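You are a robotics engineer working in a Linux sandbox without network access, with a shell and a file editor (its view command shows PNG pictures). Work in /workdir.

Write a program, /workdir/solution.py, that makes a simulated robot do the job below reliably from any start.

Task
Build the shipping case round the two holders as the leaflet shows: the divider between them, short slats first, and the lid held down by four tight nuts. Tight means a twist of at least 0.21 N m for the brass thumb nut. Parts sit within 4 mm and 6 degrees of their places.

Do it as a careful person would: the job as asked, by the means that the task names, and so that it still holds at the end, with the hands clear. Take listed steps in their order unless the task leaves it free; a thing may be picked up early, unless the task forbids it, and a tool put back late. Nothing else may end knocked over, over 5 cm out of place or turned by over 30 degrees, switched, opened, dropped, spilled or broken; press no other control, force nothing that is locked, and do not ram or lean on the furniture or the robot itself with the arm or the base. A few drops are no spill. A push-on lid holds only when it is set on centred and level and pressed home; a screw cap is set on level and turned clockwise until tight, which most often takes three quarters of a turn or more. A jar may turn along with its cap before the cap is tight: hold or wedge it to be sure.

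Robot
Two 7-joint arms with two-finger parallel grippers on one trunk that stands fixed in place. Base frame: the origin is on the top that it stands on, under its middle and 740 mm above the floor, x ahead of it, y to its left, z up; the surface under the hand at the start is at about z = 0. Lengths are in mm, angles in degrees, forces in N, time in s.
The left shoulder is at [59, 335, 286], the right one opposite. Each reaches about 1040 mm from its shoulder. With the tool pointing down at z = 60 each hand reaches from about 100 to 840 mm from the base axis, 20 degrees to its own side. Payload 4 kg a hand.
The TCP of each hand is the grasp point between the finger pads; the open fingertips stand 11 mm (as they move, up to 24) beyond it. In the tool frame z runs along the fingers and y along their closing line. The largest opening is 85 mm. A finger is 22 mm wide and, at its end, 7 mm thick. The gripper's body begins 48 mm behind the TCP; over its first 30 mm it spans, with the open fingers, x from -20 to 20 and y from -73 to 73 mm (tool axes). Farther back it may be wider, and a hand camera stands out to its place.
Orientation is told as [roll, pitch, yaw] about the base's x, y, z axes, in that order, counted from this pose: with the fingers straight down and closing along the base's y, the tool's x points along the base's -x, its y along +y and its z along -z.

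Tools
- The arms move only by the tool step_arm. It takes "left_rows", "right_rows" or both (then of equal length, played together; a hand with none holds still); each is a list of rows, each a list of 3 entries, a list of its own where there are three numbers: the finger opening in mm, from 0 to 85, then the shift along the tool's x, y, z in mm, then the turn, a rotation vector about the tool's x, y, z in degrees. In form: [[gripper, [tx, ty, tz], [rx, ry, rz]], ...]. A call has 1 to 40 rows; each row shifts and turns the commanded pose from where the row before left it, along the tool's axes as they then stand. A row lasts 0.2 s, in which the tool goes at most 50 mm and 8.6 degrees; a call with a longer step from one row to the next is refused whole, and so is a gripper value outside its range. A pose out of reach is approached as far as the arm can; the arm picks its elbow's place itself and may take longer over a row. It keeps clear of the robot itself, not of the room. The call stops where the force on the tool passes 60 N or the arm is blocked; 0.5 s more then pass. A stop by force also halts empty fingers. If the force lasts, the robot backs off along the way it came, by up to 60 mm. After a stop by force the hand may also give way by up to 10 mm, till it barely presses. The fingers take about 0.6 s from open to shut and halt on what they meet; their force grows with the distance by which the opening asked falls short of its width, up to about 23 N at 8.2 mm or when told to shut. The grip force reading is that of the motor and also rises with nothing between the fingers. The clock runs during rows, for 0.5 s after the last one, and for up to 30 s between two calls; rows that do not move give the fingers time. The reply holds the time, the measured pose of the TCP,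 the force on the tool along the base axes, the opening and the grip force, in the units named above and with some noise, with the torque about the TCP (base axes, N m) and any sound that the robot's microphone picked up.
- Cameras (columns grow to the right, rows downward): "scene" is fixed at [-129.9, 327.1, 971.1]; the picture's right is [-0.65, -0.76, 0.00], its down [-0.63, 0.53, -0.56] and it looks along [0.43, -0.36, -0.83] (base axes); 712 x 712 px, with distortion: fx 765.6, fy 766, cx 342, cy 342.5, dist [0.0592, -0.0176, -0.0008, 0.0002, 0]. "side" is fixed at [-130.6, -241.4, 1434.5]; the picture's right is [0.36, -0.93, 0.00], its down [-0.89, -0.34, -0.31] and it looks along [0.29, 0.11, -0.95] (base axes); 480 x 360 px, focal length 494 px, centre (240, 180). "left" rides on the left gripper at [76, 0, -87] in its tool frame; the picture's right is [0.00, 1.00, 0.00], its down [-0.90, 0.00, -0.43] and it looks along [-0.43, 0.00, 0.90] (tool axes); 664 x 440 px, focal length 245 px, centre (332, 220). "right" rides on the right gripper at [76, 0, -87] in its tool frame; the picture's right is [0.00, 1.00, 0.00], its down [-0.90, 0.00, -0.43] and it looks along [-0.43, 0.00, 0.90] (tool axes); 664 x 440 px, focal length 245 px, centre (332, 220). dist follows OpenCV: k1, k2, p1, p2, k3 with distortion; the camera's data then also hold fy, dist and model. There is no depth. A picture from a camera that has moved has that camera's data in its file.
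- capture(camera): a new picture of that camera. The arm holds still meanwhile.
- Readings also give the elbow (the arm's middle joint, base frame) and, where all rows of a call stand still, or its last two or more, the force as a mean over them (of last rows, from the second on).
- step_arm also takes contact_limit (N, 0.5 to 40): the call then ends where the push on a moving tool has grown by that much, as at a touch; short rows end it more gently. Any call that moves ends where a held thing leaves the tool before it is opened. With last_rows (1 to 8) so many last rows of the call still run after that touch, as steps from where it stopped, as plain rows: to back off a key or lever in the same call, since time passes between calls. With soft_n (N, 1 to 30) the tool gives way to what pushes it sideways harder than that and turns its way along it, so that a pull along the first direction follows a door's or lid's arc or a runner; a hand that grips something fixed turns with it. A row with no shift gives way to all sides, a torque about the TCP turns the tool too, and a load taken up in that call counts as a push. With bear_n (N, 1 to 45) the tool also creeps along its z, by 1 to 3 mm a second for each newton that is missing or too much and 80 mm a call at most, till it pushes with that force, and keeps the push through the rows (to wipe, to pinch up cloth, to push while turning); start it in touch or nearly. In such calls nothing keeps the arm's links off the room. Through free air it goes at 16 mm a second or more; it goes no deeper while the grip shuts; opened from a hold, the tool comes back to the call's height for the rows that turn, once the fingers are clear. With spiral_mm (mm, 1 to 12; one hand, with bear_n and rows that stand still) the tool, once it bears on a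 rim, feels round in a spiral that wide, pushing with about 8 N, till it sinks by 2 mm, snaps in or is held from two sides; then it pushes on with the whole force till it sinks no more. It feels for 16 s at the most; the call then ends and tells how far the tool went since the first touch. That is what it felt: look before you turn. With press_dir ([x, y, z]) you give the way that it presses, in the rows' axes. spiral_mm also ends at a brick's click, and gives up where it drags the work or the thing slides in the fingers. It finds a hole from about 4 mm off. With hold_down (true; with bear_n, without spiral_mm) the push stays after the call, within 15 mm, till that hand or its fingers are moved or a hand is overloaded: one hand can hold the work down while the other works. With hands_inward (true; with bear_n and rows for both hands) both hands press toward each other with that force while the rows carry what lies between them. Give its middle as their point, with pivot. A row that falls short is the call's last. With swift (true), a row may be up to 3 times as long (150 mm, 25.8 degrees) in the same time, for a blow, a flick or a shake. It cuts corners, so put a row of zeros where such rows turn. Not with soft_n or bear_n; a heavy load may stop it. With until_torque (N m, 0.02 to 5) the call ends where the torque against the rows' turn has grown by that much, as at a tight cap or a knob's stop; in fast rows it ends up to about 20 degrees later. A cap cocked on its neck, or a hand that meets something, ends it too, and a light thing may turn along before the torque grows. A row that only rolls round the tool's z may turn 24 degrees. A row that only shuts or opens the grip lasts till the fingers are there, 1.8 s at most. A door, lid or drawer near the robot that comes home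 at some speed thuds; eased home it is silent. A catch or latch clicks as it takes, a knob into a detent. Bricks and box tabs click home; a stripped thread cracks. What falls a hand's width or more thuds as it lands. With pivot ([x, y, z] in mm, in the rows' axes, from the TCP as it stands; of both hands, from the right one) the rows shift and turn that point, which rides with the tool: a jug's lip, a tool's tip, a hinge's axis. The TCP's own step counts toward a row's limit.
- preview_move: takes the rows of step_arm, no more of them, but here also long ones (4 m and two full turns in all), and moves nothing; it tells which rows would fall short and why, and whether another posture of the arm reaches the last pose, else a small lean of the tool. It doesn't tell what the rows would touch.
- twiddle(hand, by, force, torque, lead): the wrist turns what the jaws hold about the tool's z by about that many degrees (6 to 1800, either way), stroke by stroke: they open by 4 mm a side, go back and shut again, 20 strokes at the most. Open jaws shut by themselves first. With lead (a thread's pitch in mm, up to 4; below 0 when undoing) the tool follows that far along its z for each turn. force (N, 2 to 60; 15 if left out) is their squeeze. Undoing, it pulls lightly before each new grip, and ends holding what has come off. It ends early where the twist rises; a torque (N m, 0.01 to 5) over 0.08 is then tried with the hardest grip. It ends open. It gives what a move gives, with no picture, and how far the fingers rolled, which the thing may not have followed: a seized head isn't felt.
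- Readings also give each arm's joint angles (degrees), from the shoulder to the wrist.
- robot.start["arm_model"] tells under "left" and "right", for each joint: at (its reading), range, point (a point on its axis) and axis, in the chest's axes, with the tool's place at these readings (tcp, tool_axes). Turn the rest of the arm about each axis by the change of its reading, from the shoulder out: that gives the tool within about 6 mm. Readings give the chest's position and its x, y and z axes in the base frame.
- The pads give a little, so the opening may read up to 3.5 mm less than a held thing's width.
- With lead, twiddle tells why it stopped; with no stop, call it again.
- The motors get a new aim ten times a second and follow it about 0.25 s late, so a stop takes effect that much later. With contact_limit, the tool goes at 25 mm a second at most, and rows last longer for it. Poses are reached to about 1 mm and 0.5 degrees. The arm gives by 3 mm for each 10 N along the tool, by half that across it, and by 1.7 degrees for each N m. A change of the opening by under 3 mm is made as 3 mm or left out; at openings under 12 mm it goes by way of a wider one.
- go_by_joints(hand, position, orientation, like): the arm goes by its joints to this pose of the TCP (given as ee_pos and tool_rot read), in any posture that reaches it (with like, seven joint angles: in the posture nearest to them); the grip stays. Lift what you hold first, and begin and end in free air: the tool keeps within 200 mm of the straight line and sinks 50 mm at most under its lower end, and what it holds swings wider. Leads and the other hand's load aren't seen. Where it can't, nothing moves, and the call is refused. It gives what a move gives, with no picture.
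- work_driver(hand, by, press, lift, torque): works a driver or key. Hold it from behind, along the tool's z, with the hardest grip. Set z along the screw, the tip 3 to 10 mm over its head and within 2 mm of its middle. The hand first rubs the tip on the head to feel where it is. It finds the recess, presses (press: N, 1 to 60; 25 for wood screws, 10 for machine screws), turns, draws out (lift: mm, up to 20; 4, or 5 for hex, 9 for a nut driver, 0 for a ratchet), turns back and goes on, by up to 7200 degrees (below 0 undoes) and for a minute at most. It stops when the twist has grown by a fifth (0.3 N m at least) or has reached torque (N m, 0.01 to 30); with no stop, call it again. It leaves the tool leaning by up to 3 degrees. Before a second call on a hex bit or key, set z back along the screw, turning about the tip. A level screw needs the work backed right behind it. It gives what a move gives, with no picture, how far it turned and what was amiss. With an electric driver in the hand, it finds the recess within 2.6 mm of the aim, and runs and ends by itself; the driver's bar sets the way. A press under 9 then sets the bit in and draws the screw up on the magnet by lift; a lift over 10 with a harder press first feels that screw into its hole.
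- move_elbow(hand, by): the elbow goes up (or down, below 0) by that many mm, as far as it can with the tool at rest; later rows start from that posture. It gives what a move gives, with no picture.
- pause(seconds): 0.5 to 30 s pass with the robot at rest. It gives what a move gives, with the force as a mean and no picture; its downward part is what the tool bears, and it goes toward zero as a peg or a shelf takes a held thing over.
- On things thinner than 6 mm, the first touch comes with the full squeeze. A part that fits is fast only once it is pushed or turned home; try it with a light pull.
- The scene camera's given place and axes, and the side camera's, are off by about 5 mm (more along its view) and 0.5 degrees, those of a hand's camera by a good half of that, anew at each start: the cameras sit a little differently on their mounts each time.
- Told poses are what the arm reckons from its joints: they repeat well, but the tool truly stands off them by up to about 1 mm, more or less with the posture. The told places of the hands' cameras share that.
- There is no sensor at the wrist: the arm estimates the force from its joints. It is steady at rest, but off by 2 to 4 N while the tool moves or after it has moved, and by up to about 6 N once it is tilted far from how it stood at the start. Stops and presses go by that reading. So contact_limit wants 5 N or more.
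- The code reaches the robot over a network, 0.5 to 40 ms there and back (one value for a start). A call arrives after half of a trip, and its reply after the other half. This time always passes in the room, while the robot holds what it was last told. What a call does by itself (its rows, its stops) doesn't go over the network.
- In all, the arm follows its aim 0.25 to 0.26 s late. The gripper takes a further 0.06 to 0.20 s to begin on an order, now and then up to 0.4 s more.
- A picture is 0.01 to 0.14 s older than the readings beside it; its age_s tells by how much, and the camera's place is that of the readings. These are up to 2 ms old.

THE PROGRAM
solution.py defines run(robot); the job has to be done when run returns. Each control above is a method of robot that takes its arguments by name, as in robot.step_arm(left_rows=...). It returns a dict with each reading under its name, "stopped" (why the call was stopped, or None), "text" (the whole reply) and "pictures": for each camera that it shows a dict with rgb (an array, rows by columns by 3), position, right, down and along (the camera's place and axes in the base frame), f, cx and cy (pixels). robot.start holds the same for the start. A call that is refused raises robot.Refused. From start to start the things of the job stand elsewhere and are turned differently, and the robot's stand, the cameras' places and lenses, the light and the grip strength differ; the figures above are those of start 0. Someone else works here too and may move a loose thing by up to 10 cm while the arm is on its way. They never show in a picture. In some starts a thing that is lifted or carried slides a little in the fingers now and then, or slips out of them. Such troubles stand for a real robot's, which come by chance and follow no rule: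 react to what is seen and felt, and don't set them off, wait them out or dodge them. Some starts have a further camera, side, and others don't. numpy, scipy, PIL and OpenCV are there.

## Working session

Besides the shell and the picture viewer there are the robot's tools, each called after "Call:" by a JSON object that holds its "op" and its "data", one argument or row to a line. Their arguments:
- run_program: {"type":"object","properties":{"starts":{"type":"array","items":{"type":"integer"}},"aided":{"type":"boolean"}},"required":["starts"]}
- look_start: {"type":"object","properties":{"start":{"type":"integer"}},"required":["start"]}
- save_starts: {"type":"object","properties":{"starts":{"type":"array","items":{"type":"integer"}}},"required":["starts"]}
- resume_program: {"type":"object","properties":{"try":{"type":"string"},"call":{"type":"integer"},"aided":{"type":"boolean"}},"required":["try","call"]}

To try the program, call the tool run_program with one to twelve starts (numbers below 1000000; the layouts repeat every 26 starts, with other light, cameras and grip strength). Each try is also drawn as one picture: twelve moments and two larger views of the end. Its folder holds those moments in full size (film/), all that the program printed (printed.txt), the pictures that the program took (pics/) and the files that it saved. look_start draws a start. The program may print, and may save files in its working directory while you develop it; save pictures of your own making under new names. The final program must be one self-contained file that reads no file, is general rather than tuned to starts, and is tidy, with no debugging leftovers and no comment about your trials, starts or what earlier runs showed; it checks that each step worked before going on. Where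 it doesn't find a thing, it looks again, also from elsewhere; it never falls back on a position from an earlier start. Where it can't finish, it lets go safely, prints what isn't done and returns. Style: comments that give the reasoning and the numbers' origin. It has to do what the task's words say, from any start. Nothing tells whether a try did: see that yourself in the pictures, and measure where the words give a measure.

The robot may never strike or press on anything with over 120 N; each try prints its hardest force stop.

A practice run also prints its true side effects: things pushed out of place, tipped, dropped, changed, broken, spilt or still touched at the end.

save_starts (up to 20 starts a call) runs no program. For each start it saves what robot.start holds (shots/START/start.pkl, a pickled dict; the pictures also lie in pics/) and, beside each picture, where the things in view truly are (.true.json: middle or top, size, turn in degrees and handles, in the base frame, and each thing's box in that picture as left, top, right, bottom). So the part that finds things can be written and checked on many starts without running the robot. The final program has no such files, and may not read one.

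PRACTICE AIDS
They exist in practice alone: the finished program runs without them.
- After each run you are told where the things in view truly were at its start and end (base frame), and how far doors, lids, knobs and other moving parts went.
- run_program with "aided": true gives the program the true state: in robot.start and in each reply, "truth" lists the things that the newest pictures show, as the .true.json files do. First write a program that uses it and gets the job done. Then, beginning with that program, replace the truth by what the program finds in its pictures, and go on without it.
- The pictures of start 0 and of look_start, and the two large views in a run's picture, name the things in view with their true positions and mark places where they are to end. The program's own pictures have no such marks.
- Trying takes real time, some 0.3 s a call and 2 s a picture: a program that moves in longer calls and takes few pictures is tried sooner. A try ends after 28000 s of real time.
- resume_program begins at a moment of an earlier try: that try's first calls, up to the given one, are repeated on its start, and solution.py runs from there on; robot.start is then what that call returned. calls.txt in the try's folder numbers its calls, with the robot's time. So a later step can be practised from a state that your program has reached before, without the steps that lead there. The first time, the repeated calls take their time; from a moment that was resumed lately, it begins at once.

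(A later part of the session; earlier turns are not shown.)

```bash
cd /workdir && cat dev/p3_arm.py
```

```text
# ---------------------------------------------------------------- moving

DOWN = pose(pitch=180)                  # the tool's axes at roll, pitch and yaw zero
UPPER_ARM, FOREARM, WRIST = 421.0, 314.0, 310.0     # from the arm model; the last one ends at the TCP
TRAVEL_Z = ROD_TOP + 18                 # nothing on the table is taller than the rods
TOUCH = 8                               # N; the force reading is off by up to 4 N in motion


def lean_and_yaw(tool):
    """The tool's turn from straight down as a lean about a level axis (x, y) and then a yaw.
    Unlike roll and pitch, this stays well defined when the tool lies level."""
    x, y, z = (tool @ DOWN)[2, :3]
    lean = unit([y, -x, 0]) * np.degrees(np.arccos(np.clip(z, -1, 1)))
    level = tool @ DOWN @ twist(np.r_[0, 0, 0, -lean])
    return np.r_[lean[:2], np.degrees(np.arctan2(level[1, 0], level[0, 0]))]


class Trouble(Exception):
    """A step didn't go as planned. It may be tried again after a new look."""


class Arm:
    """One hand: where it is, what it holds, and how to move it and look with it."""

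    def __init__(self, robot, name):
        self.robot, self.name, self.side = robot, name, 1 if name == "left" else -1
        start = robot.start
        self.shoulder = np.add(start["chest position"], start["arm_model"][name]["point"][1])
        self.read(start)
        self.grip = float(np.clip(self.opening, 0, 85))
        self.holder = inverse(self.tool) @ camera_pose(start["pictures"][name])
        self.mount, self.calibrated = np.zeros(6), False
        self.load = None                # the part in the fingers, with its pose in the tool frame
        self.slipped_at = None          # where a part fell from them that hasn't been found yet
        self.keep_out = joined()        # the solids that stand higher than the rods

    def read(self, reply):
        self.tool = pose(*reply[self.name + "_ee_pos"], *reply[self.name + "_tool_rot"]) @ DOWN
        self.opening, self.joints = reply[self.name + "_grip_width"], reply[self.name + "_joint angles"]
        self.twist = -float(np.dot(reply[self.name + "_moment"], self.tool[:3, 2]))    # against a clockwise turn
        return reply

    def look(self):
        picture = self.robot.capture(camera=self.name)["pictures"][self.name]
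        return View(picture, self.holder, self.mount, self.opening, self.load.solids() if self.load else ())

    # ---- what the arm can reach

    def middle_yaw(self, tool):
        """The middle of the last joint's range lies 140 degrees round from the arm's own direction."""
        x, y, _ = carry(tool, -WRIST * Z) - self.shoulder
        return np.degrees(np.arctan2(y, x)) + 140 * self.side

    def yaw(self, tool):
        """The tool's yaw, counted within that range, so that no move winds past the joint's stop."""
        middle = self.middle_yaw(tool)
        return middle + (lean_and_yaw(tool)[2] - middle + 180) % 360 - 180

    def polar(self, tool):
        """The wrist's distance and bearing from the shoulder, seen from above; the TCP's height;
        and the tool's lean and yaw."""
        x, y, _ = carry(tool, -WRIST * Z) - self.shoulder
        return np.r_[np.hypot(x, y), np.degrees(np.arctan2(y, x)), tool[2, 3], lean_and_yaw(tool)[:2], self.yaw(tool)]

    def from_polar(self, distance, bearing, z, roll, pitch, yaw):
        tool = pose(z=z, yaw=yaw) @ twist([0, 0, 0, roll, pitch, 0]) @ DOWN
        wrist = self.shoulder + carry(pose(yaw=bearing), distance * X)
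        return shifted(tool, (wrist + WRIST * tool[:3, 2]) * (1, 1, 0))

    def strain(self, tool):
        """How near the pose is to the joints' limits; it is in reach below 1. The elbow's range
        keeps the wrist 243 to 734 mm from the shoulder, and the wrist bends by up to 117 degrees."""
        line = carry(tool, -WRIST * Z) - self.shoulder
        length, out = np.linalg.norm(line), unit(line)
        cosine = np.clip((FOREARM ** 2 + length ** 2 - UPPER_ARM ** 2) / (2 * FOREARM * length), -1, 1)
        forearm = out * cosine - unit(Z - out[2] * out) * np.sqrt(1 - cosine ** 2)
        bend = np.degrees(np.arccos(forearm @ tool[:3, 2]))
        return max(abs(length - 488) / 236, bend / 112, abs(self.yaw(tool) - self.middle_yaw(tool)) / 176)

    def bulk(self):
        """Points on the hand and its load, in the tool frame."""
        points = hand_points(round(self.opening))
        if self.load is None:
            return points
        shape = self.load.shape
        return np.vstack([points, carry(self.load.pose, np.vstack([shape.feet, shape.edges[::3, :3]]))])

    def aloft(self, tool):
        """The pose raised until fingers and load clear everything on the table."""
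        return shifted(tool, max(TRAVEL_Z - carry(tool, self.bulk())[:, 2].min(), 0) * Z)

    # ---- rows

    def between(self, start, end, shares):
        """Poses on the way from start to end, on an arc round the shoulder."""
        a, b = self.polar(start), self.polar(end)
        return [self.from_polar(*(a + share * (b - a))) for share in shares]

    def rows(self, way, step):
        """Rows along the poses, with a half step at each end for a gentle start and stop."""
        rows = []
        for start, end in itertools.pairwise(way):
            eighths = [untwist(inverse(a) @ b) for a, b in itertools.pairwise(self.between(start, end, np.arange(9) / 8))]
            count = int(np.ceil(8 * (np.linalg.norm(np.reshape(eighths, (8, 2, 3)), axis=2) / (step, 8.2)).max()))
            shares = [0, 1] if count < 2 else np.clip((np.arange(count + 2) - 0.5) / count, 0, 1)
            for a, b in itertools.pairwise(self.between(start, end, shares)):
                row = untwist(inverse(a) @ b)
                rows.append([self.grip, row[:3].tolist(), row[3:].tolist()])
        return rows

    def send(self, rows, **options):
        for first in range(0, len(rows), 40):
            reply = self.read(self.robot.step_arm(**{self.name + "_rows": rows[first:first + 40]}, **options))
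            if self.load and self.opening < self.load.shape.width - 4:
                name, self.load, self.slipped_at = self.load.shape.name, None, self.tool[:2, 3]
                raise Trouble(f"the {name} slipped out of the fingers")
            if reply["stopped"]:
                return reply["stopped"]
        return None

    def play(self, rows, **options):
        """Plays the rows; gives the reason if the tool didn't get to their end. Rows are always
        counted from the measured pose, so the joints' lag doesn't add up from move to move."""
        aim = functools.reduce(np.matmul, (twist(np.r_[shift, turn]) for _, shift, turn in rows), self.tool)
        stopped = self.send(rows, **options)
        miss = untwist(inverse(aim) @ self.tool)
        if stopped or (np.linalg.norm(miss[:3]) < 10 and np.linalg.norm(miss[3:]) < 3):
            return stopped
        self.send(self.rows([aim, self.tool], 47))      # only a stop calls the commanded pose back by itself
        return "out of reach"

    # ---- moves

    def move(self, *targets):
        """Through free air; slowly with a nut, which would roll far if it were thrown."""
        stopped = self.play(self.rows([self.tool, *targets], 20 if self.load and self.load.shape in NUT_SHAPES else 47))
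        if stopped:
            raise Trouble(f"the {self.name} hand didn't get where it was sent: {stopped}")

    def feel(self, target, force=TOUCH):
        """Slowly toward the target; True if a touch ended the move."""
        return self.play(self.rows([self.tool, target], 5), contact_limit=force) is not None

        self.grip = float(opening)
        self.play([[self.grip, [0, 0, 0], [0, 0, 0]]])

    def roll(self, turn, lead=0.0, **options):
        """Turns the tool about its own z, following a thread of that lead; True if it was stopped."""
        count = int(abs(turn) // 23.9) + 1
        return self.play([[self.grip, [0, 0, lead * turn / 360 / count], [0, 0, turn / count]]] * count,
                         **options) is not None

    def route(self, start, end):
        """The way between two raised poses. The upper arm stands upright with the wrist some 270 mm
        from the shoulder; a turn made there winds the shoulder up, and swings the load against the
        arm's column. So wide turns are made farther out, as far as there is room."""
        a, b = self.polar(start), self.polar(end)
        ways = [[start, end]] if np.abs(a - b)[[1, 5]].max() < 30 else []
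        for distance, lift in itertools.product((430, 380, 330), (0, 70, 140)):
            ways.append([start, *(self.from_polar(max(p[0], distance), p[1], p[2] + lift, *p[3:]) for p in (a, b)), end])
        bulk = self.bulk()

        def room(tools):
            points = np.vstack([carry(tool, bulk) for tool in tools])
            return (min(clearance(points, self.keep_out), points[:, 2].min() - TRAVEL_Z + 35, 30)
                    - 300 * max(max(map(self.strain, tools)) - 1, 0))

        enough, rooms = room([start, end]) - 3, []
        for way in ways:
            rooms.append(room([tool for leg in itertools.pairwise(way) for tool in self.between(*leg, np.arange(16) / 16)]))
            if rooms[-1] > enough:
                break
        return ways[np.argmax(rooms)]

    def travel(self, target):
        """Up, across and down to the target."""
        if self.wound_up():
            self.unwind()
        way = [self.tool, *self.route(self.aloft(self.tool), self.aloft(target)), target]
        self.move(*(a for before, a in itertools.pairwise(way[:-1]) if differ(a, before) and differ(a, target)), target)

    def park(self):
        """To its own side, clear of where the other hand works."""
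        rest = pose(420, 500 * self.side, 300, yaw=40 * self.side) @ DOWN
        if apart(self.tool, rest) > 30:
            self.travel(rest)

    # ---- the posture

    def last_joint(self, tool):
        """About where the last joint stands at that pose in the usual posture."""
        return 20 - self.side * (self.yaw(tool) - self.middle_yaw(tool))

    def wound_up(self):
        """The arm picks its own elbow, and may come to stand with its shoulder turned half round, or
        with its wrist on the far side of the last joint's stop."""
        first, second, third, *_, last = self.joints
        return second < -15 or max(abs(first), abs(third)) > 145 or abs(last - self.last_joint(self.tool)) > 180

    def unwind(self):
        """Back to the usual posture. With the upper arm upright the first and third joints turn about
        the same line, so there they can be turned back without the hand swinging far."""
        _, bearing, *_, yaw = self.polar(self.tool)
        self.play(self.rows([self.tool, self.aloft(self.tool), self.from_polar(330, bearing, 430, 0, 0, yaw)], 47))
        target = self.from_polar(350, bearing, 430, 0, 0, bearing + 90 * self.side)
        try:
            self.read(self.robot.move_elbow(hand=self.name, by=100))
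            self.read(self.robot.go_by_joints(
                hand=self.name, position=target[:3, 3].tolist(), orientation=angles(target @ DOWN).tolist(),
                like=[float(-bearing * self.side), 5, 0, 80, 0, 95, float(self.last_joint(target))]))
        except self.robot.Refused as refusal:
            print(f"The {self.name} arm keeps its posture: {refusal}")
```

```bash
cd /workdir && sed -n 1,380p dev/p4_job.py
```

```text
# ---------------------------------------------------------------- planning

def pinch(bottom, top, width, tilt):
    """The tool on an upright bar: as deep as 3 mm over its bottom, so that the bar doesn't swing
    in the pads (which are 22 mm wide), and leaning by tilt with the pads centred on the bar."""
    tip = bottom + 3 + 11 * np.sin(np.radians(tilt))
    return pose(-(top - tip) / 2 * np.tan(np.radians(tilt)), 0, tip, pitch=tilt) @ DOWN @ pose(z=-tip_reach(width))


def grasps(shape, awkward):
    """Tool poses in the part's frame, each with a cost. A lean of about 20 degrees lifts the camera
    over the part, and lets the arm fold far enough to reach the table beside its own shoulder.
    The awkward ones are for a part that can't be had by the others."""
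    turns, offsets = [pose(), pose(yaw=180)], (-30, 30) if awkward else (0,)
    if shape is HOLDER:                 # by a wide board, which leans outward
        wall = pose(0, 35.6, 140, roll=-HOLDER_TAPER)
        return [(turn @ wall @ flip @ pose(pitch=tilt) @ DOWN, abs(tilt) / 30)
                for turn in turns for flip in turns for tilt in ((-15, 27) if awkward else (0, 15))]
    if shape is DIVIDER:
        return [(turn @ pose(z=DIVIDER_HEIGHT - 2, pitch=tilt) @ DOWN, 0)
                for turn in turns for tilt in ((-18, 18) if awkward else (0,))]
    if shape is NUT:
        return [(pose(yaw=yaw) @ pinch(-0.5, NUT_HEIGHT, shape.width, tilt), tilt / 15)
                for yaw in range(0, 360, 20) for tilt in ((15, 28) if awkward else (0,))]
    bottom, top = (LID_THICKNESS, HANDLE_TOP) if shape is LID else (0, SLAT_HEIGHT)
    return [(turn @ pose(x=offset) @ pinch(bottom, top, shape.width, tilt), abs(tilt - 20) / 25)
            for turn in turns for offset in offsets for tilt in (0, 10, 20, 27, 34)]


def odd_grasps(part):
    """Every way to close the fingers on a part, however it lies: the tool's pose in the part's
    frame, the width gripped, and a cost for leaning, for gripping off the middle and for a shallow grip."""
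    middle = part.shape.edges[:, :3].mean(axis=0)
    for (hold, width), pitch, yaw, depth in itertools.product(part.shape.holds, range(0, 360, 15), (0, 180), (-1, 2.5, 6, 10)):
        grasp = hold @ pose(pitch=pitch) @ pose(z=depth - tip_reach(width), yaw=yaw)
        yield grasp, width, 4 + 4 * (part.pose @ grasp)[2, 2] + np.linalg.norm(hold[:3, 3] - middle) / 50 + (10 - depth) / 8


def tipping_grasps(shape):
    """The ways to grip a fallen nut so that it can be set down a quarter turn nearer to upright: the tool's
    pose, a cost, and the nut as it is to rest then, both posed in its present frame. The tool leans one way
    to take it and the other way to set it down; both times a corner of the pads is 2 mm over the table."""
    k = NUT_SHAPES.index(shape)
    for yaw in range(0, 1 if shape.period else 360, 20):
        tipped = Part(NUT_SHAPES[k - 1], pose(yaw=yaw) @ NUT_LIES[k] @ inverse(NUT_LIES[k - 1]))
        for lean, flip in ((60, 0), (50, 0), (40, 180), (30, 180)):
            after, before = 2 + 11 * np.cos(np.radians(lean)), 2 + 11 * np.sin(np.radians(lean))
            tip = pose(yaw=yaw) @ pose(after - carry(NUT_LIES[k - 1], 10 * Z)[2], 0, before, pitch=lean)
            yield tip @ pose(z=tip_reach(shape.width), yaw=flip) @ DOWN, (60 - lean) / 20, tipped


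def upward(tool):
    """The steepest way up in the plane of the pads: along it the fingers slide clear of a part."""
    return unit(Z - tool[2, 1] * tool[:3, 1])


# meeting: where the hand holds the part out and the grasp by which the other one takes it, if it changes hands;
# tipped: how it is set down again, if it is a fallen nut
Plan = collections.namedtuple("Plan", "cost arm part grasp width opening meeting tipped", defaults=[None, None])


class Step:
    """One part to put in. seat is its pose in the case's frame; its underside meets what guides
    it at the height entry, and it is let go at the height release."""

    def __init__(self, shape, seat, entry, release=None):
        self.shape, self.seat, self.entry = shape, seat, entry
        self.release = seat[2, 3] if release is None else release


class Tightening:
    """A nut on its rod that is to be run down to its seat and tightened."""
    shape = None

    def __init__(self, seat):
        self.seat = seat


def leaflet_steps():
    steps = [Step(DIVIDER, pose(z=FLOOR_TOP), RAIL_TOP)]
    steps += [Step(HOLDER, pose(0, side * HOLDER_Y, FLOOR_TOP), BLOCK_TOP) for side in (1, -1)]
    # No finger fits beside the holders, so a slat is let go just over their rims, once the rods
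    # are right through it; they guide it the rest of the way.
    free = HOLDER_HEIGHT + FLOOR_TOP - 1
    for layer in range(3):
        z = FLOOR_TOP + 2 * layer * SLAT_HEIGHT
        steps += [Step(SHORT, pose(0, side * ROD_Y, z), ROD_TOP, free) for side in (1, -1)]
        steps += [Step(LONG, pose(side * ROD_X, 0, z + SLAT_HEIGHT, yaw=90), ROD_TOP, free) for side in (1, -1)]
    steps.append(Step(LID, pose(z=LID_SEAT, yaw=90), ROD_TOP))
    for x, y in RODS:
        steps += [Step(NUT, pose(x, y, THREAD_TOP), ROD_TOP), Tightening(pose(x, y, NUT_SEAT))]
    return steps


# x, y, z, pitch and yaw for the left hand, mirrored for the right one. The camera looks on its half
# of the table from all round, which is what shows how it is mounted.
SURVEY = [(400, 470, 270, 25, 10), (500, 400, 320, 15, 70), (420, 430, 290, 0, 150),
          (410, 250, 260, 10, 130), (330, 170, 270, 20, 60), (480, 130, 330, 20, 0)]
# How far a fit may move a part between the flat pads, if it is held fast and if it has slid
STEADY, SLID = (1.0, 0.7, 0.7, 0.3, 0.3, 0.4), (4, 1.0, 3, 0.3, 4, 0.5)
SEATED = (1.5, 1.5, 1, 0.5, 0.5, 1)     # the play that a part has in the case
ASTRAY = (3, 3, 3, 2, 2, 2)             # how far a fit may move a part that may lie any way
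HOVER, STAND_OFF = 42, 130              # a hand pauses this far from a part, and from the other hand's
STROKE = 330                            # the last joint's range is 350 degrees
BOARDS = [HOLDER, DIVIDER, LID, SHORT, LONG]        # the tall ones are looked for first, since they hide the others


# ---------------------------------------------------------------- the job

class Job:
    def __init__(self, robot):
        self.arms = [Arm(robot, "right"), Arm(robot, "left")]
        self.steps = leaflet_steps()    # those still to do
        self.case = None
        self.built = []                 # parts in the case, posed in its frame
        self.tight = []                 # tightenings that no later one has put in doubt
        self.loose = []                 # parts on the table
        self.fixed = joined()           # all else that takes up room
        self.stale = list(self.arms)    # the arms whose half of the table wants a new look
        self.busy = self.arms[0]
        self.taken_from = None          # where the part in the fingers lay, unless it has changed hands
        self.awaited = None             # the step whose part has been over its place, but not yet seen in it
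        self.tried = []                 # the grasps that were tried for this step
        self.setbacks = 0               # of this step
        # The arms' columns, the camera mast and the wall behind the table
        for x, y, _ in [arm.shoulder for arm in self.arms] + [(0, 0, 0)]:
            self.keep_clear_of(box((x - 50, x + 50), (y - 50, y + 50), (0, 340)))
        self.keep_clear_of(box((670, 900), (-1000, 1000), (0, 1000)))

    # ---- what is where

    def keep_clear_of(self, solid):
        self.fixed = joined(self.fixed, solid)
        for arm in self.arms:
            arm.keep_out = self.fixed

    def in_case(self):
        return moved(solids_of(self.built), self.case.pose)

    def obstacles(self, but=None):
        parts = [part for part in self.loose + [self.case] if part is not but]
        return joined(solids_of(parts), self.in_case(), self.fixed)

    def lying(self, shape):
        return [part for part in self.loose if part.shape.name == shape.name]

    def missing(self, shape):
        return sum(step.shape is shape for step in self.steps) - len(self.lying(shape))

    def lid_is_on(self):
        return any(part.shape is LID for part in self.built)

    def other(self, arm):
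        return self.arms[arm is self.arms[0]]

    def make_way_for(self, arm):
        self.busy = arm
        self.other(arm).park()

    def survey(self, arm):
        """Looks over the arm's half of the table and notes afresh what lies there. After each
        setback it looks from other places."""
        self.make_way_for(arm)
        arm.grip, views = 85.0, []
        aside = carry(pose(yaw=137 * self.setbacks), min(12 * self.setbacks, 36) * X)
        tools = [pose(x, y * arm.side, z, 0, pitch, yaw * arm.side) @ DOWN for x, y, z, pitch, yaw in SURVEY]
        if arm.slipped_at is not None:  # and from all round the place where something fell
            spot = pose(np.clip(arm.slipped_at[0], 340, 440), np.clip(arm.slipped_at[1], -520, 520), 310)
            middle = arm.middle_yaw(spot @ DOWN)
            tools += [spot @ pose(yaw=middle - turn * arm.side) @ pose(x=-90) @ DOWN for turn in range(150, -151, -60)]
        for tool in (shifted(tool, aside) for tool in tools):
            if arm.strain(tool) < 1:
                arm.travel(tool)
                views.append(arm.look())
        if not arm.calibrated:
            arm.mount, sightings = calibrate(views)
            if sightings < 25:
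                raise Trouble(f"the {arm.name} camera saw too few holes to be calibrated")
            arm.calibrated = True
            for view in views:
                view.camera = view.told @ twist(arm.mount)
        self.find_case(views)
        self.find_parts(arm, views)
        if self.other(arm).calibrated:  # both halves have been seen
            self.find_strays(views)
        step = self.awaited
        if step and self.in_place(step, views):     # and it has to be missing from everywhere else
            seat = self.case.pose @ step.seat
            self.loose = [part for part in self.loose if part.shape is not step.shape or apart(part.pose, seat) > 8]
            if self.missing(step.shape) > 0:
                self.finish(step)
        if all(self.missing(shape) <= 0 for shape in ([NUT] if self.lid_is_on() else BOARDS)):
            arm.slipped_at = None

    def find_case(self, views):
        fits, guesses = [], [part.pose for part in candidates(CASE, views, (230, 580, -300, 300), 6)]
        for guess in guesses + ([self.case.resting()] if self.case else []):
            guess = guess @ pose(yaw=180 * (guess[0, 0] < 0))       # it looks the same both ways round
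            fits.append(fit(CASE, guess, views, solids=moved(solids_of(self.built), guess)))
        best = max(fits, key=lambda part: part.support, default=None)
        if best is None or best.support < CASE.least:
            raise Trouble("the case wasn't found")
        if self.case is None:           # the leaflet stands behind it, a little to a side, and leans back
            fits = [fit(LEAFLET, pose(*best.pose[:2, 3] + (94, aside), pitch=30), views, (6, 6, 0.1, 0.1, 0.5, 1),
                        best.solids(), FAR) for aside in range(-80, 81, 8)]
            self.keep_clear_of(max(fits, key=lambda part: part.support).solids())
        self.case = best

    def find_parts(self, arm, views):
        middle = self.case.pose[1, 3]
        region = (110, 660, *sorted((middle - 110 * arm.side, 690 * arm.side)))
        self.loose = [part for part in self.loose if (part.pose[1, 3] - middle) * arm.side < 0]
        for shape in BOARDS + [NUT]:
            count = sum(step.shape is shape for step in self.steps)
            if count == 0:
                continue
            others = [part for part in self.loose if part not in self.lying(shape)]
            solids = joined(solids_of(others), self.in_case(), self.case.solids(), self.fixed)
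            guesses = candidates(shape, views, region, 2 * count + 5)
            if self.lid_is_on():        # from now on a nut may have fallen
                guesses += nut_candidates(views, region, solids)
            for part in detect(guesses, views, count, solids):
                self.loose = [old for old in self.loose if old in others or apart(old.pose, part.pose) > 12] + [part]

    def find_strays(self, views):
        """A part that is missing has fallen over, or onto something. There its edges may show poorly,
        so less is asked of them once the work has got stuck."""
        shapes = [shape for shape in BOARDS if self.missing(shape) > 0]
        strays = stray_edges(views, self.loose, self.obstacles()) if shapes else []
        leniency = 0.04 * np.clip(self.setbacks - 2, 0, 3)
        for shape in shapes:
            self.loose += detect_astray(shape, views, strays, self.missing(shape), self.obstacles(), leniency)
        if self.lid_is_on() and self.missing(NUT) > 0:
            x, y, _ = self.case.pose[:3, 3]
            guesses = nut_candidates(views, (x - 70, x + 70, y - 108, y + 108), self.obstacles(), NUT_SEAT)
            self.loose += detect(guesses, views, self.missing(NUT), self.obstacles())

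    @staticmethod
    def locate_part(part, views, solids):
        """Brings the pose of a loose part up to date."""
        new = fit(part.shape, part.resting(), views, ASTRAY if part.astray else LYING, solids, FAR)
        if new.support < part.shape.least - (0.2 if part.astray else 0.1) or woodenness(new, views, solids) < 0.6:
            raise Trouble(f"the {part.shape.name} isn't where it was")
        part.pose = new.pose

    def locate_case(self, views):
        """Brings the case's pose up to date. The newest picture has to bear that out by itself, if
        it shows enough, or else the case was moved after the others were taken."""
        solids = self.in_case()
        new = fit(CASE, self.case.resting(), views, solids=solids, reaches=FAR)
        support = new.support
        if len(views) > 1 and len(usable_edges(views[-1], CASE.edges, new.pose, solids)) > 40:
            support = fit(CASE, new.pose, views[-1:], (1, 1, 0.3, 0.1, 0.1, 0.5), solids, (2.5, 1.5, 1.5)).support
        if min(support, new.support) < CASE.least - 0.1:
            raise Trouble("the case isn't where it was")
        self.case = new

    @staticmethod
    def locate_load(arm):
        """Takes a picture and finds how the part now lies in the fingers. One picture tells little of
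        its depth and swing between the pads, so it counts as unmoved unless another pose fits better,
        and the more so the farther off that is."""
        view = arm.look()
        shape, held, inside = arm.load.shape, arm.load.pose, [view.in_hand()]
        best = fit(shape, held, inside, STEADY)
        down = unit(-arm.tool[2, :3] * (1, 0, 1))       # the way its weight draws it between the pads
        guesses = [pose(*slide * down + 12 * Z, pitch=swing) @ pose(z=-12) @ held
                   for slide in (0, 6, 12) for swing in ((0, -8, 8, -16, 16) if best.support < 0.6 else (0,))]

        def merit(part):
            change = np.linalg.norm(untwist(inverse(held) @ part.pose).reshape(2, 3), axis=1)
            return part.support - change @ (0.005, 0.025)

        other = max((fit(shape, guess, inside, SLID, reaches=(10, *FAR)) for guess in guesses), key=merit)
        if merit(other) > merit(best) + 0.08:
            best = other
        if best.support < 0.35:
            raise Trouble(f"the {shape.name} can't be made out in the fingers")
        arm.load, view.load = best, best.solids()
        return view

    # ---- taking a part from the table

    def tool_at(self, seat, held, height):
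        """The tool's pose that has the held part over its seat, with its underside at that height."""
        return self.case.pose @ shifted(seat, (height - seat[2, 3]) * Z) @ inverse(held)

    def seats(self, arm, step, held):
        """The part fits either way round (a nut any way): for each way that the arm can manage in
        this grip, its cost, the tool's yaw and the seat."""
        options = []
        solids = joined(self.case.solids(), self.in_case(), self.fixed)
        for yaw in range(0, 360, step.shape.period or 20):
            seat = step.seat @ pose(yaw=yaw)
            low, high = (self.tool_at(seat, held, z) for z in (step.release, TRAVEL_Z + 10))
            strain = max(arm.strain(low), arm.strain(high))
            if strain < 1 and clearance(carry(low, hand_points(round(step.shape.width) + 8)), solids) > 0.5:
                options.append((3 * strain ** 12, arm.yaw(high), seat))
        return options

    @staticmethod
    def easiest(seats, yaw):
        """Cost and pose of the best of the seats for a tool that comes from this yaw."""
        return min(((cost + abs(there - yaw) / 400, seat) for cost, there, seat in seats),
                   key=lambda option: option[0], default=(np.inf, None))

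    def approaches(self, arm, part, grasp, width):
        """The finger openings that have room on the way to this grasp, each after its cost. The tool
        leans by 63 degrees at most, which keeps the wrist and the forearm above the table's things."""
        frame = part.resting()
        tool = frame @ grasp
        if tool[2, 2] > -0.45 or carry(tool, hand_points(round(width)))[:, 2].min() < 1.5:
            return
        strain = max(arm.strain(tool), arm.strain(shifted(tool, TRAVEL_Z * Z)))
        if strain > 1:
            return
        cost = 3 * strain ** 12 + sum(3 * (not differ(tool, earlier)) + (apart(tool, earlier) < 20) / 2 for earlier in self.tried)
        way, solids = [shifted(tool, back * upward(tool)) for back in (0, HOVER / 2, HOVER)], self.obstacles(but=part)
        own = np.vstack([carry(inverse(there) @ frame, part.shape.edges[:, :3]) for there in way])
        for opening in {min(round(width) + spare, 85) for spare in (20, 13, 8, 6)}:
            points = np.vstack([carry(there, hand_points(opening)) for there in way])
            room = min(clearance(points, solids), (opening - width) / 2)
            # The fingers' tapered backs may nudge a neighbour by 2 mm.
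            if room > -2 and points[:, 2].min() > 1.5 and clearance(own, hand_solids(opening)) > 1:
                yield cost + 7 / (room + 2.5), opening

    def in_reach(self, arm, parts):
        """The parts on the arm's side of the case, or on it."""
        return [part for part in parts if arm.calibrated and (part.pose[1, 3] - self.case.pose[1, 3]) * arm.side > -110]

    def direct_plans(self, step, parts, awkward):
        """The ways for one hand to take one of the parts and set it in."""
        width = step.shape.width
        for arm in self.arms:
            near = self.in_reach(arm, parts)
            for grasp, cost in grasps(step.shape, awkward) if near else []:
                seats = self.seats(arm, step, inverse(grasp))
                for part in near if seats else []:
                    effort = cost + self.easiest(seats, arm.yaw(part.pose @ grasp))[0]
                    effort += 2 * (step.shape is NUT and step.seat[1, 3] * arm.side < 0)    # each hand its own rods
                    for more, opening in self.approaches(arm, part, grasp, width):
                        yield Plan(effort + more, arm, part, grasp, width, opening)

    def tipping_plans(self, nuts):
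        """The ways to take one of the nuts that don't lie upright."""
        for arm in self.arms:
            for nut in self.in_reach(arm, nuts):
                for grasp, cost, tipped in tipping_grasps(nut.shape):
                    for more, opening in self.approaches(arm, nut, grasp, NUT.width):
                        yield Plan(3 + cost + more, arm, nut, grasp, NUT.width, opening, tipped=tipped)

    def meetings(self, giver, grasp, opening, takes, shape):
        """The ways to pass a part that is held by this grasp to the other hand, which may use one of
        the takes: each a cost, the giver's pose and the take. The hands meet over the middle of the
        table, pointing down and toward each other, each with its wrist on its own side."""
        taker = self.other(giver)
        for take, cost in takes:
            room = min(clearance(carry(inverse(grasp) @ take @ pose(z=-back), hand_points(round(shape.width) + 20)),
                                 hand_solids(opening)) for back in (0, HOVER / 2))
            wrists = carry(grasp, -WRIST * Z) - carry(take, -WRIST * Z)
            if room < 10 or np.linalg.norm(wrists) < 220:
                continue
            turn = Rotation.align_vectors([giver.side * Y, -Z], [wrists, grasp[:3, 2] + take[:3, 2]], [np.inf, 1])[0]
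            facing = twist(np.r_[0, 0, 0, turn.as_rotvec(degrees=True)]) @ pose(*-take[:3, 3])
            for x, z, yaw in itertools.product((340, 420), (340, 420), (-30, 0, 30)):
                frame = pose(x, 0, z, yaw=yaw) @ facing
                strain = max(arm.strain(frame @ tool @ pose(z=-back)) for back in (0, STAND_OFF)
                             for arm, tool in ((giver, grasp), (taker, take)))
                if strain < 0.95:
                    yield cost + 3 * strain ** 6 + 20 / room + abs(yaw) / 100, (frame @ grasp, take)

    def two_handed_plans(self, step, parts):
        """The best few ways for one hand to take a part as it can and pass it to the other."""
        for arm in self.arms:
            takes = [(take, cost + awkward) for awkward in (False, True) for take, cost in grasps(step.shape, awkward)
                     if self.seats(self.other(arm), step, inverse(take))]
            picks = [Plan(cost + more, arm, part, grasp, width, opening)
                     for part in self.in_reach(arm, parts) for grasp, width, cost in odd_grasps(part)
                     for more, opening in sorted(self.approaches(arm, part, grasp, width))[:1]]
            found = 0
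```

```bash
cd /workdir && sed -n 381,730p dev/p4_job.py
```

```text
            for plan in sorted(picks, key=lambda plan: plan.cost):
                cost, meeting = min(self.meetings(arm, plan.grasp, plan.opening, takes, step.shape),
                                    key=lambda option: option[0], default=(0, None))
                if meeting:
                    yield plan._replace(cost=plan.cost + cost, meeting=meeting)
                    found += 1
                if found > 20:
                    break

    def plan(self, step):
        """The simplest plan with most room to spare; after setbacks the less simple ones count too.
        A part that has gone astray is taken first, since it may lie on the others."""
        parts = self.lying(step.shape)
        for group in ([part for part in parts if part.astray and self.setbacks < 4], parts):
            ready = [part for part in group if part.shape is step.shape]
            plans = list(self.direct_plans(step, ready, False))
            if not plans or self.setbacks > 1:
                plans += self.direct_plans(step, ready, True)
            if ready and (not plans or self.setbacks > 2):
                plans += self.two_handed_plans(step, ready)
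            plans += self.tipping_plans([part for part in group if part not in ready])
            if plans:
                return min(plans, key=lambda plan: plan.cost)
        raise Trouble(f"no {step.shape.name} can be had")

    def seize(self, arm, part, grasp, width, back, solids):
        """Closes the fingers on the part, coming from the direction back. It may have been moved since
        it was last seen, so it is found again from afar, from close by and between the open fingers."""
        def aim(distance=0):
            return shifted(part.pose @ grasp, distance * back)

        views = [arm.look()]
        self.locate_part(part, views, solids)
        if np.linalg.norm((aim(HOVER) - arm.tool)[:3, 3]) > 20:
            arm.move(aim(HOVER))
            views.append(arm.look())
            self.locate_part(part, views[-1:], solids)
            self.locate_part(part, views, solids)
        if arm.feel(aim()):
            raise Trouble(f"the fingers met something on the way to the {part.shape.name}")
        self.locate_part(part, [arm.look()] + views[-1:], solids)
        if np.linalg.norm((aim() - arm.tool)[:3, 3]) > 1.2:
            arm.feel(aim())
        arm.set_grip(0)
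        if not -2.8 < arm.opening - width < 2.8 + width / 15:       # a tapered part is met where it is widest
            raise Trouble(f"the fingers didn't close on the {part.shape.name}")
        # Closing has squared the part to the pads; only its place in their plane is as it was.
        x, _, z, _, swing, _ = untwist(inverse(arm.tool) @ aim())
        arm.load = Part(part.shape, pose(x, 0, z, pitch=swing) @ inverse(grasp))

    def nut_way(self, arm):
        """A nut that falls bounces and rolls, and under the leaflet it can't be had. So it is first drawn
        back from the leaflet and then brought up to the case, and low over the table if there is room."""
        x, y, _ = (self.case.pose - arm.tool)[:3, 3]
        back, along = min(x, 0) * X, (y - np.clip(y, -PLATE_Y - 110, PLATE_Y + 110)) * Y
        shares, bulk, solids = np.arange(5) / 4, arm.bulk(), self.obstacles()
        for lift in (40 * Z, TRAVEL_Z * Z):
            way = [shifted(arm.tool, lift + shift) for shift in (*np.outer(shares, back), *back + np.outer(shares[1:], along))]
            if all(arm.strain(tool) < 1 and clearance(carry(tool, bulk), solids) > 4 for tool in way + [arm.aloft(way[-1])]):
                return way
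        return []

    def pick(self, plan):
        arm, part, tool = plan.arm, plan.part, plan.part.resting() @ plan.grasp
        self.make_way_for(arm)
        self.tried.append(tool)
        self.loose.remove(part)
        arm.grip = float(plan.opening)
        arm.travel(arm.aloft(shifted(tool, HOVER * upward(tool))))
        self.seize(arm, part, plan.grasp, plan.width, upward(tool), self.obstacles())
        self.taken_from = part.pose
        if part.shape is DIVIDER and not part.astray:       # its stand stays behind
            self.keep_clear_of(box((-45, 45), (-18, 18), (-STAND_BOTTOM, 22), part.pose))
        if not part.astray:
            way = [shifted(arm.tool, 25 * Z)] + (self.nut_way(arm) if part.shape is NUT else [])
            arm.move(*way, arm.aloft(way[-1]))
        elif arm.feel(arm.aloft(shifted(arm.tool, 30 * Z)), 2 * TOUCH):
            raise Trouble(f"the {part.shape.name} is caught on something")

    def hand_over(self, giver, tool, take):
        """The giver holds its part out at that pose and the other hand takes it over."""
        taker = self.other(giver)
        giver.travel(tool)
        self.locate_load(giver)
        part = Part(giver.load.shape, giver.tool @ giver.load.pose, astray=True)
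        try:
            taker.grip = part.shape.width + 20
            taker.travel(part.pose @ take @ pose(z=-STAND_OFF))
            self.seize(taker, part, take, part.shape.width, -taker.tool[:3, 2],
                       moved(hand_solids(round(giver.opening)), giver.tool))
            giver.load, self.taken_from, self.busy = None, None, taker
        finally:
            empty = taker if giver.load else giver
            empty.set_grip(min(empty.opening + 16, 85))
            empty.move(empty.tool @ pose(z=-STAND_OFF))
            empty.park()

    # ---- putting it in

    def vantages(self, arm, view, hover):
        """Poses near hover from which, with that from hover itself, the camera sees all four rods
        past the fingers and their load. A nut is kept from over the gap behind the case."""
        rods = carry(self.case.pose, [(x, y, z) for x, y in RODS for z in np.linspace(40, ROD_TOP - 2, 24)])
        corners = carry(arm.load.pose, 1.25 * arm.load.shape.feet)

        def sight(tool):
            there = view.from_tool(tool)
            return (there.sees(rods, self.in_case()) / np.linalg.norm(rods - there.eye, axis=1)).reshape(4, -1).sum(1)

        tools = [shifted(hover, shift) for shift in itertools.product(*[(-150, -100, -50, 0, 50, 100, 150)] * 2, (15, 70))]
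        farthest = max(hover[0, 3], self.case.pose[0, 3] + ROD_X) if arm.load.shape is NUT else np.inf
        tools = [tool for tool in tools if arm.strain(tool) < 0.97 and tool[0, 3] <= farthest
                 and clearance(carry(tool, np.vstack([hand_points(20), corners])), self.fixed) > 30]
        sights, seen, chosen = [sight(tool) for tool in tools], sight(hover), []
        while tools and len(chosen) < 2 and (not chosen or seen.min() < 0.02):
            k = np.argmax([np.sum(np.sqrt(seen + more)) for more in sights])
            chosen.append(tools.pop(k))
            seen = seen + sights.pop(k)
        return sorted(chosen, key=lambda tool: apart(tool, arm.tool))

    def misfit(self, arm, seat):
        """How far the held part's feet are off their places sideways, and their heights."""
        feet = carry(inverse(self.case.pose) @ arm.tool @ arm.load.pose, arm.load.shape.feet)
        return np.linalg.norm((feet - carry(seat, arm.load.shape.feet))[:, :2], axis=1).max(), feet[:, 2]

    def line_up(self, arm, step):
        """Brings the held part to just over where it begins to engage; gives the seat aimed at."""
        view = self.locate_load(arm)
        _, seat = self.easiest(self.seats(arm, step, arm.load.pose), arm.yaw(arm.tool))
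        if seat is None:
            raise Trouble(f"the {step.shape.name} can't be brought to its place in this grip")
        views = []
        for tool in self.vantages(arm, view, self.tool_at(seat, arm.load.pose, TRAVEL_Z)):
            arm.travel(tool)
            views.append(arm.look())
        self.locate_case(views)
        self.awaited = step
        arm.travel(self.tool_at(seat, arm.load.pose, TRAVEL_Z))
        views.append(self.locate_load(arm))
        self.locate_case(views)
        if step.entry < ROD_TOP:
            if arm.feel(self.tool_at(seat, arm.load.pose, step.entry + 16)):
                raise Trouble(f"the {step.shape.name} met something on its way down")
            self.locate_case(views + [self.locate_load(arm)])
        # The joints stick by about 0.6 mm, so the aim is corrected in short moves that all go down.
        for gap in (9, 5, 3, 2):
            arm.feel(self.tool_at(seat, arm.load.pose, step.entry + gap))
            if gap < 9 and self.misfit(arm, seat)[0] < 0.8:
                break
        return seat

    def insert(self, arm, step):
        """Lowers the held part onto what guides it and lets go; False if it didn't engage."""
        seat = self.line_up(arm, step)
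        drops = step.release > step.seat[2, 3]
        for force in (TOUCH, 1.5 * TOUCH, 2 * TOUCH):
            arm.feel(self.tool_at(seat, arm.load.pose, step.release - (0 if drops else 3)), force)
            self.locate_load(arm)
            off, heights = self.misfit(arm, seat)
            if off < 4 and heights.max() < step.release + (8 if drops else 4):
                arm.load = None
                arm.set_grip(step.shape.width + 8)
                arm.move(arm.aloft(shifted(arm.tool, 30 * Z)))
                return True
            if off > 4 or heights.min() > step.entry - 4:
                break                   # it stands on the rim; if it only rubs, it is aimed anew and pushed on
        arm.feel(shifted(arm.tool, (step.entry + 5 - heights.min()) * Z), 2 * TOUCH)
        arm.move(arm.aloft(arm.tool))
        return False

    def in_place(self, step, views):
        """Whether the pictures show the step's part in the case. A slat may hang askew on the rods,
        by 4 degrees at most, until the next layer lands on it."""
        hangs = itertools.product(np.arange(8, step.release - step.seat[2, 3] + 1, 8), (0, 3.5, -3.5))
        guesses = (self.case.pose @ step.seat @ pose(z=lift, pitch=lean) for lift, lean in [(0, 0), *hangs])
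        return any(fit(step.shape, guess, views, SEATED, self.in_case()).support > 0.6 for guess in guesses)

    def put_in(self, step):
        plan = self.plan(step)
        self.pick(plan)
        while plan.tipped:
            plan.arm.load, self.taken_from = Part(plan.tipped.shape, plan.arm.load.pose @ plan.tipped.pose), None
            self.loose.append(self.put_back(plan.arm))
            self.clear_hands()
            plan = self.plan(step)
            self.pick(plan)
        if plan.meeting:
            self.hand_over(plan.arm, *plan.meeting)
        arm = self.busy
        if not any(self.insert(arm, step) for _ in range(4)):
            raise Trouble(f"the {step.shape.name} doesn't go in")
        if not self.in_place(step, [arm.look()]):
            arm.move(shifted(arm.tool, (-40, 0, 40)))
            if not self.in_place(step, [arm.look()]):
                raise Trouble(f"the {step.shape.name} isn't to be seen in its place")

    # ---- the nuts

    @staticmethod
    def holds_fast(arm):
        """Turns the nut with the full grip, in small steps. Once it stands still, its corners (it is 2 mm
        wider over them, every 45 degrees) force the pads apart: then it has had all the twist that
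        the fingers can give. Gives the greatest twist read, or None if the nut just turned on."""
        idle, twists = arm.twist, []
        arm.set_grip(0)
        narrowest = arm.opening
        while len(twists) < 7 or (len(twists) < 25 and max(twists[-2:]) > 0.3):
            arm.roll(7, THREAD_PITCH)
            twists.append(arm.twist - idle)
            if arm.opening > narrowest + 1.2:
                return max(twists)
            narrowest = min(narrowest, arm.opening)
        return None

    def locate_nut(self, step, views, play):
        """The nut on its rod, at whatever height; play is how far off the rod's place it may be."""
        guesses = [self.case.pose @ shifted(step.seat, lift * Z) for lift in (0, 4, THREAD_TOP - NUT_SEAT)]
        nut = max((fit(NUT, guess, views, (play, play, 4, 0.3, 0.3, 0.01), reaches=FAR)
                   for guess in guesses), key=lambda part: part.support)
        if nut.support < NUT.least - 0.1:
            raise Trouble("the nut isn't to be seen on its rod")
        return nut.pose

    def tighten(self, step):
        """Runs the nut down and tightens it, in strokes as long as the wrist's range."""
        arm = max(self.arms, key=lambda arm: arm.side * step.seat[1, 3])
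        self.make_way_for(arm)
        grasp = self.case.pose @ step.seat @ pinch(0.5, NUT_HEIGHT, NUT.width, 0)
        first_yaw = arm.middle_yaw(grasp) + STROKE / 2 + 8 * arm.side

        def turned():
            return (first_yaw - arm.yaw(arm.tool) + 10) % 360 - 10

        def look_from_both_sides():
            """Two pictures half a turn apart place the nut against the very axis that the hand turns about."""
            views = [arm.look()]
            arm.roll(-turned() if turned() > 130 else 180)
            return self.locate_nut(step, views + [arm.look()], 3)

        arm.grip = NUT.width + 9
        arm.travel(pose(*grasp[:3, 3] + 40 * Z, yaw=first_yaw - 180) @ DOWN)
        nut = look_from_both_sides()
        grasp = pose(*nut[:2, 3], grasp[2, 3], yaw=first_yaw) @ DOWN
        # Until it is about down by its height in the pictures, or the twist rises, it is just spun.
        free_strokes = int(360 * (nut[2, 3] + 0.5 - NUT_SEAT) / THREAD_PITCH // STROKE)
        for stroke in range(12):
            if arm.feel(grasp):
                raise Trouble("the fingers met something beside the nut")
            reached = self.holds_fast(arm) if stroke >= free_strokes else arm.set_grip(0)
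            if reached is not None:
                break
            if abs(arm.opening - NUT.width - 1) > 3:
                raise Trouble("the fingers didn't close on the nut")
            # The twist reading is noisy by up to 0.2 N m, so nothing less can end a stroke.
            if arm.roll(STROKE - turned(), THREAD_PITCH, until_torque=0.25):
                free_strokes = 0
            arm.set_grip(NUT.width + 9)
            arm.roll(-turned())
        else:
            raise Trouble("the nut doesn't get tight")
        arm.set_grip(NUT.width + 9)
        arm.move(shifted(arm.tool, 40 * Z))
        gap = look_from_both_sides()[2, 3] - NUT_SEAT
        print(f"A nut stands fast at {reached:.2f} N m, {gap:.1f} mm from its seat.")
        if gap > 3:
            raise Trouble("the nut binds before it is down")
        if stroke > 0:                  # it has drawn the stack together, which may have slackened the others
            self.steps += self.tight
            self.tight = []

    # ---- the whole job

    def finish(self, step):
        self.steps.remove(step)
        self.awaited, self.tried, self.setbacks = None, [], 0
        if isinstance(step, Tightening):
            self.tight.append(step)
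            next(part for part in self.built if part.shape is NUT and apart(part.pose, step.seat) < 1).pose = step.seat
        else:
            self.built.append(Part(step.shape, step.seat))
        if step.shape is LID:           # nuts are small and hide easily; now the table is clear
            self.stale = list(self.arms)

    def put_back(self, arm):
        """Sets the held part down where it was taken from, or else where there is most room, and gives it as
        it then lies. It goes down slowly all the way, since it may hang otherwise than is thought."""
        self.make_way_for(arm)
        solids, bulk, load = self.obstacles(), arm.bulk(), arm.load

        def merit(place):
            tool = place @ inverse(load.pose)
            return clearance(carry(tool, bulk), solids) - 300 * max(arm.strain(tool), arm.strain(arm.aloft(tool))) ** 8

        place = self.taken_from if self.taken_from is not None else max(
            (pose(x, y * arm.side, yaw=yaw) for x in range(250, 551, 60) for y in range(200, 501, 60)
             for yaw in range(0, 360, 45)), key=merit)
        arm.travel(arm.aloft(place @ inverse(load.pose)))
        self.awaited = None
        arm.feel(shifted(place @ inverse(load.pose), -2 * Z))
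        arm.load = None
        return Part(load.shape, place)

    def clear_hands(self):
        """Empties the hands and lifts them."""
        for arm in self.arms:
            if arm.load:
                self.put_back(arm)
            if arm.grip == 0:
                arm.set_grip(min(arm.opening + 9, 85))
            if differ(arm.tool, arm.aloft(arm.tool)):
                arm.move(arm.aloft(arm.tool))

    def attempt(self):
        """Does the next step, after a new look round if one is due."""
        try:
            self.clear_hands()
            while self.stale:
                self.survey(self.stale[0])
                self.stale = [arm for arm in self.stale if arm is not self.busy]
            step = self.steps[0]
            if isinstance(step, Tightening):
                self.tighten(step)
            else:
                self.put_in(step)
            self.finish(step)
        except (Trouble, self.arms[0].robot.Refused) as trouble:
            print(f"Looking again: {trouble}.")
            self.setbacks += 1
            other = self.other(self.busy)
            self.stale = [self.busy, other] if other in self.stale or self.setbacks > 1 else [self.busy]

    def run(self):
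        while self.steps and self.setbacks < 7:
            self.attempt()
        try:
            self.clear_hands()
            for arm in self.arms:
                arm.park()
        except Trouble as trouble:
            print(f"The hands couldn't be put away: {trouble}.")
        left = [step.shape.name if step.shape else "tightening of a nut" for step in self.steps]
        print(f"Not done: {', '.join(left)}." if left else "The case is built and its four nuts are tight.")


def run(robot):
    Job(robot).run()
```

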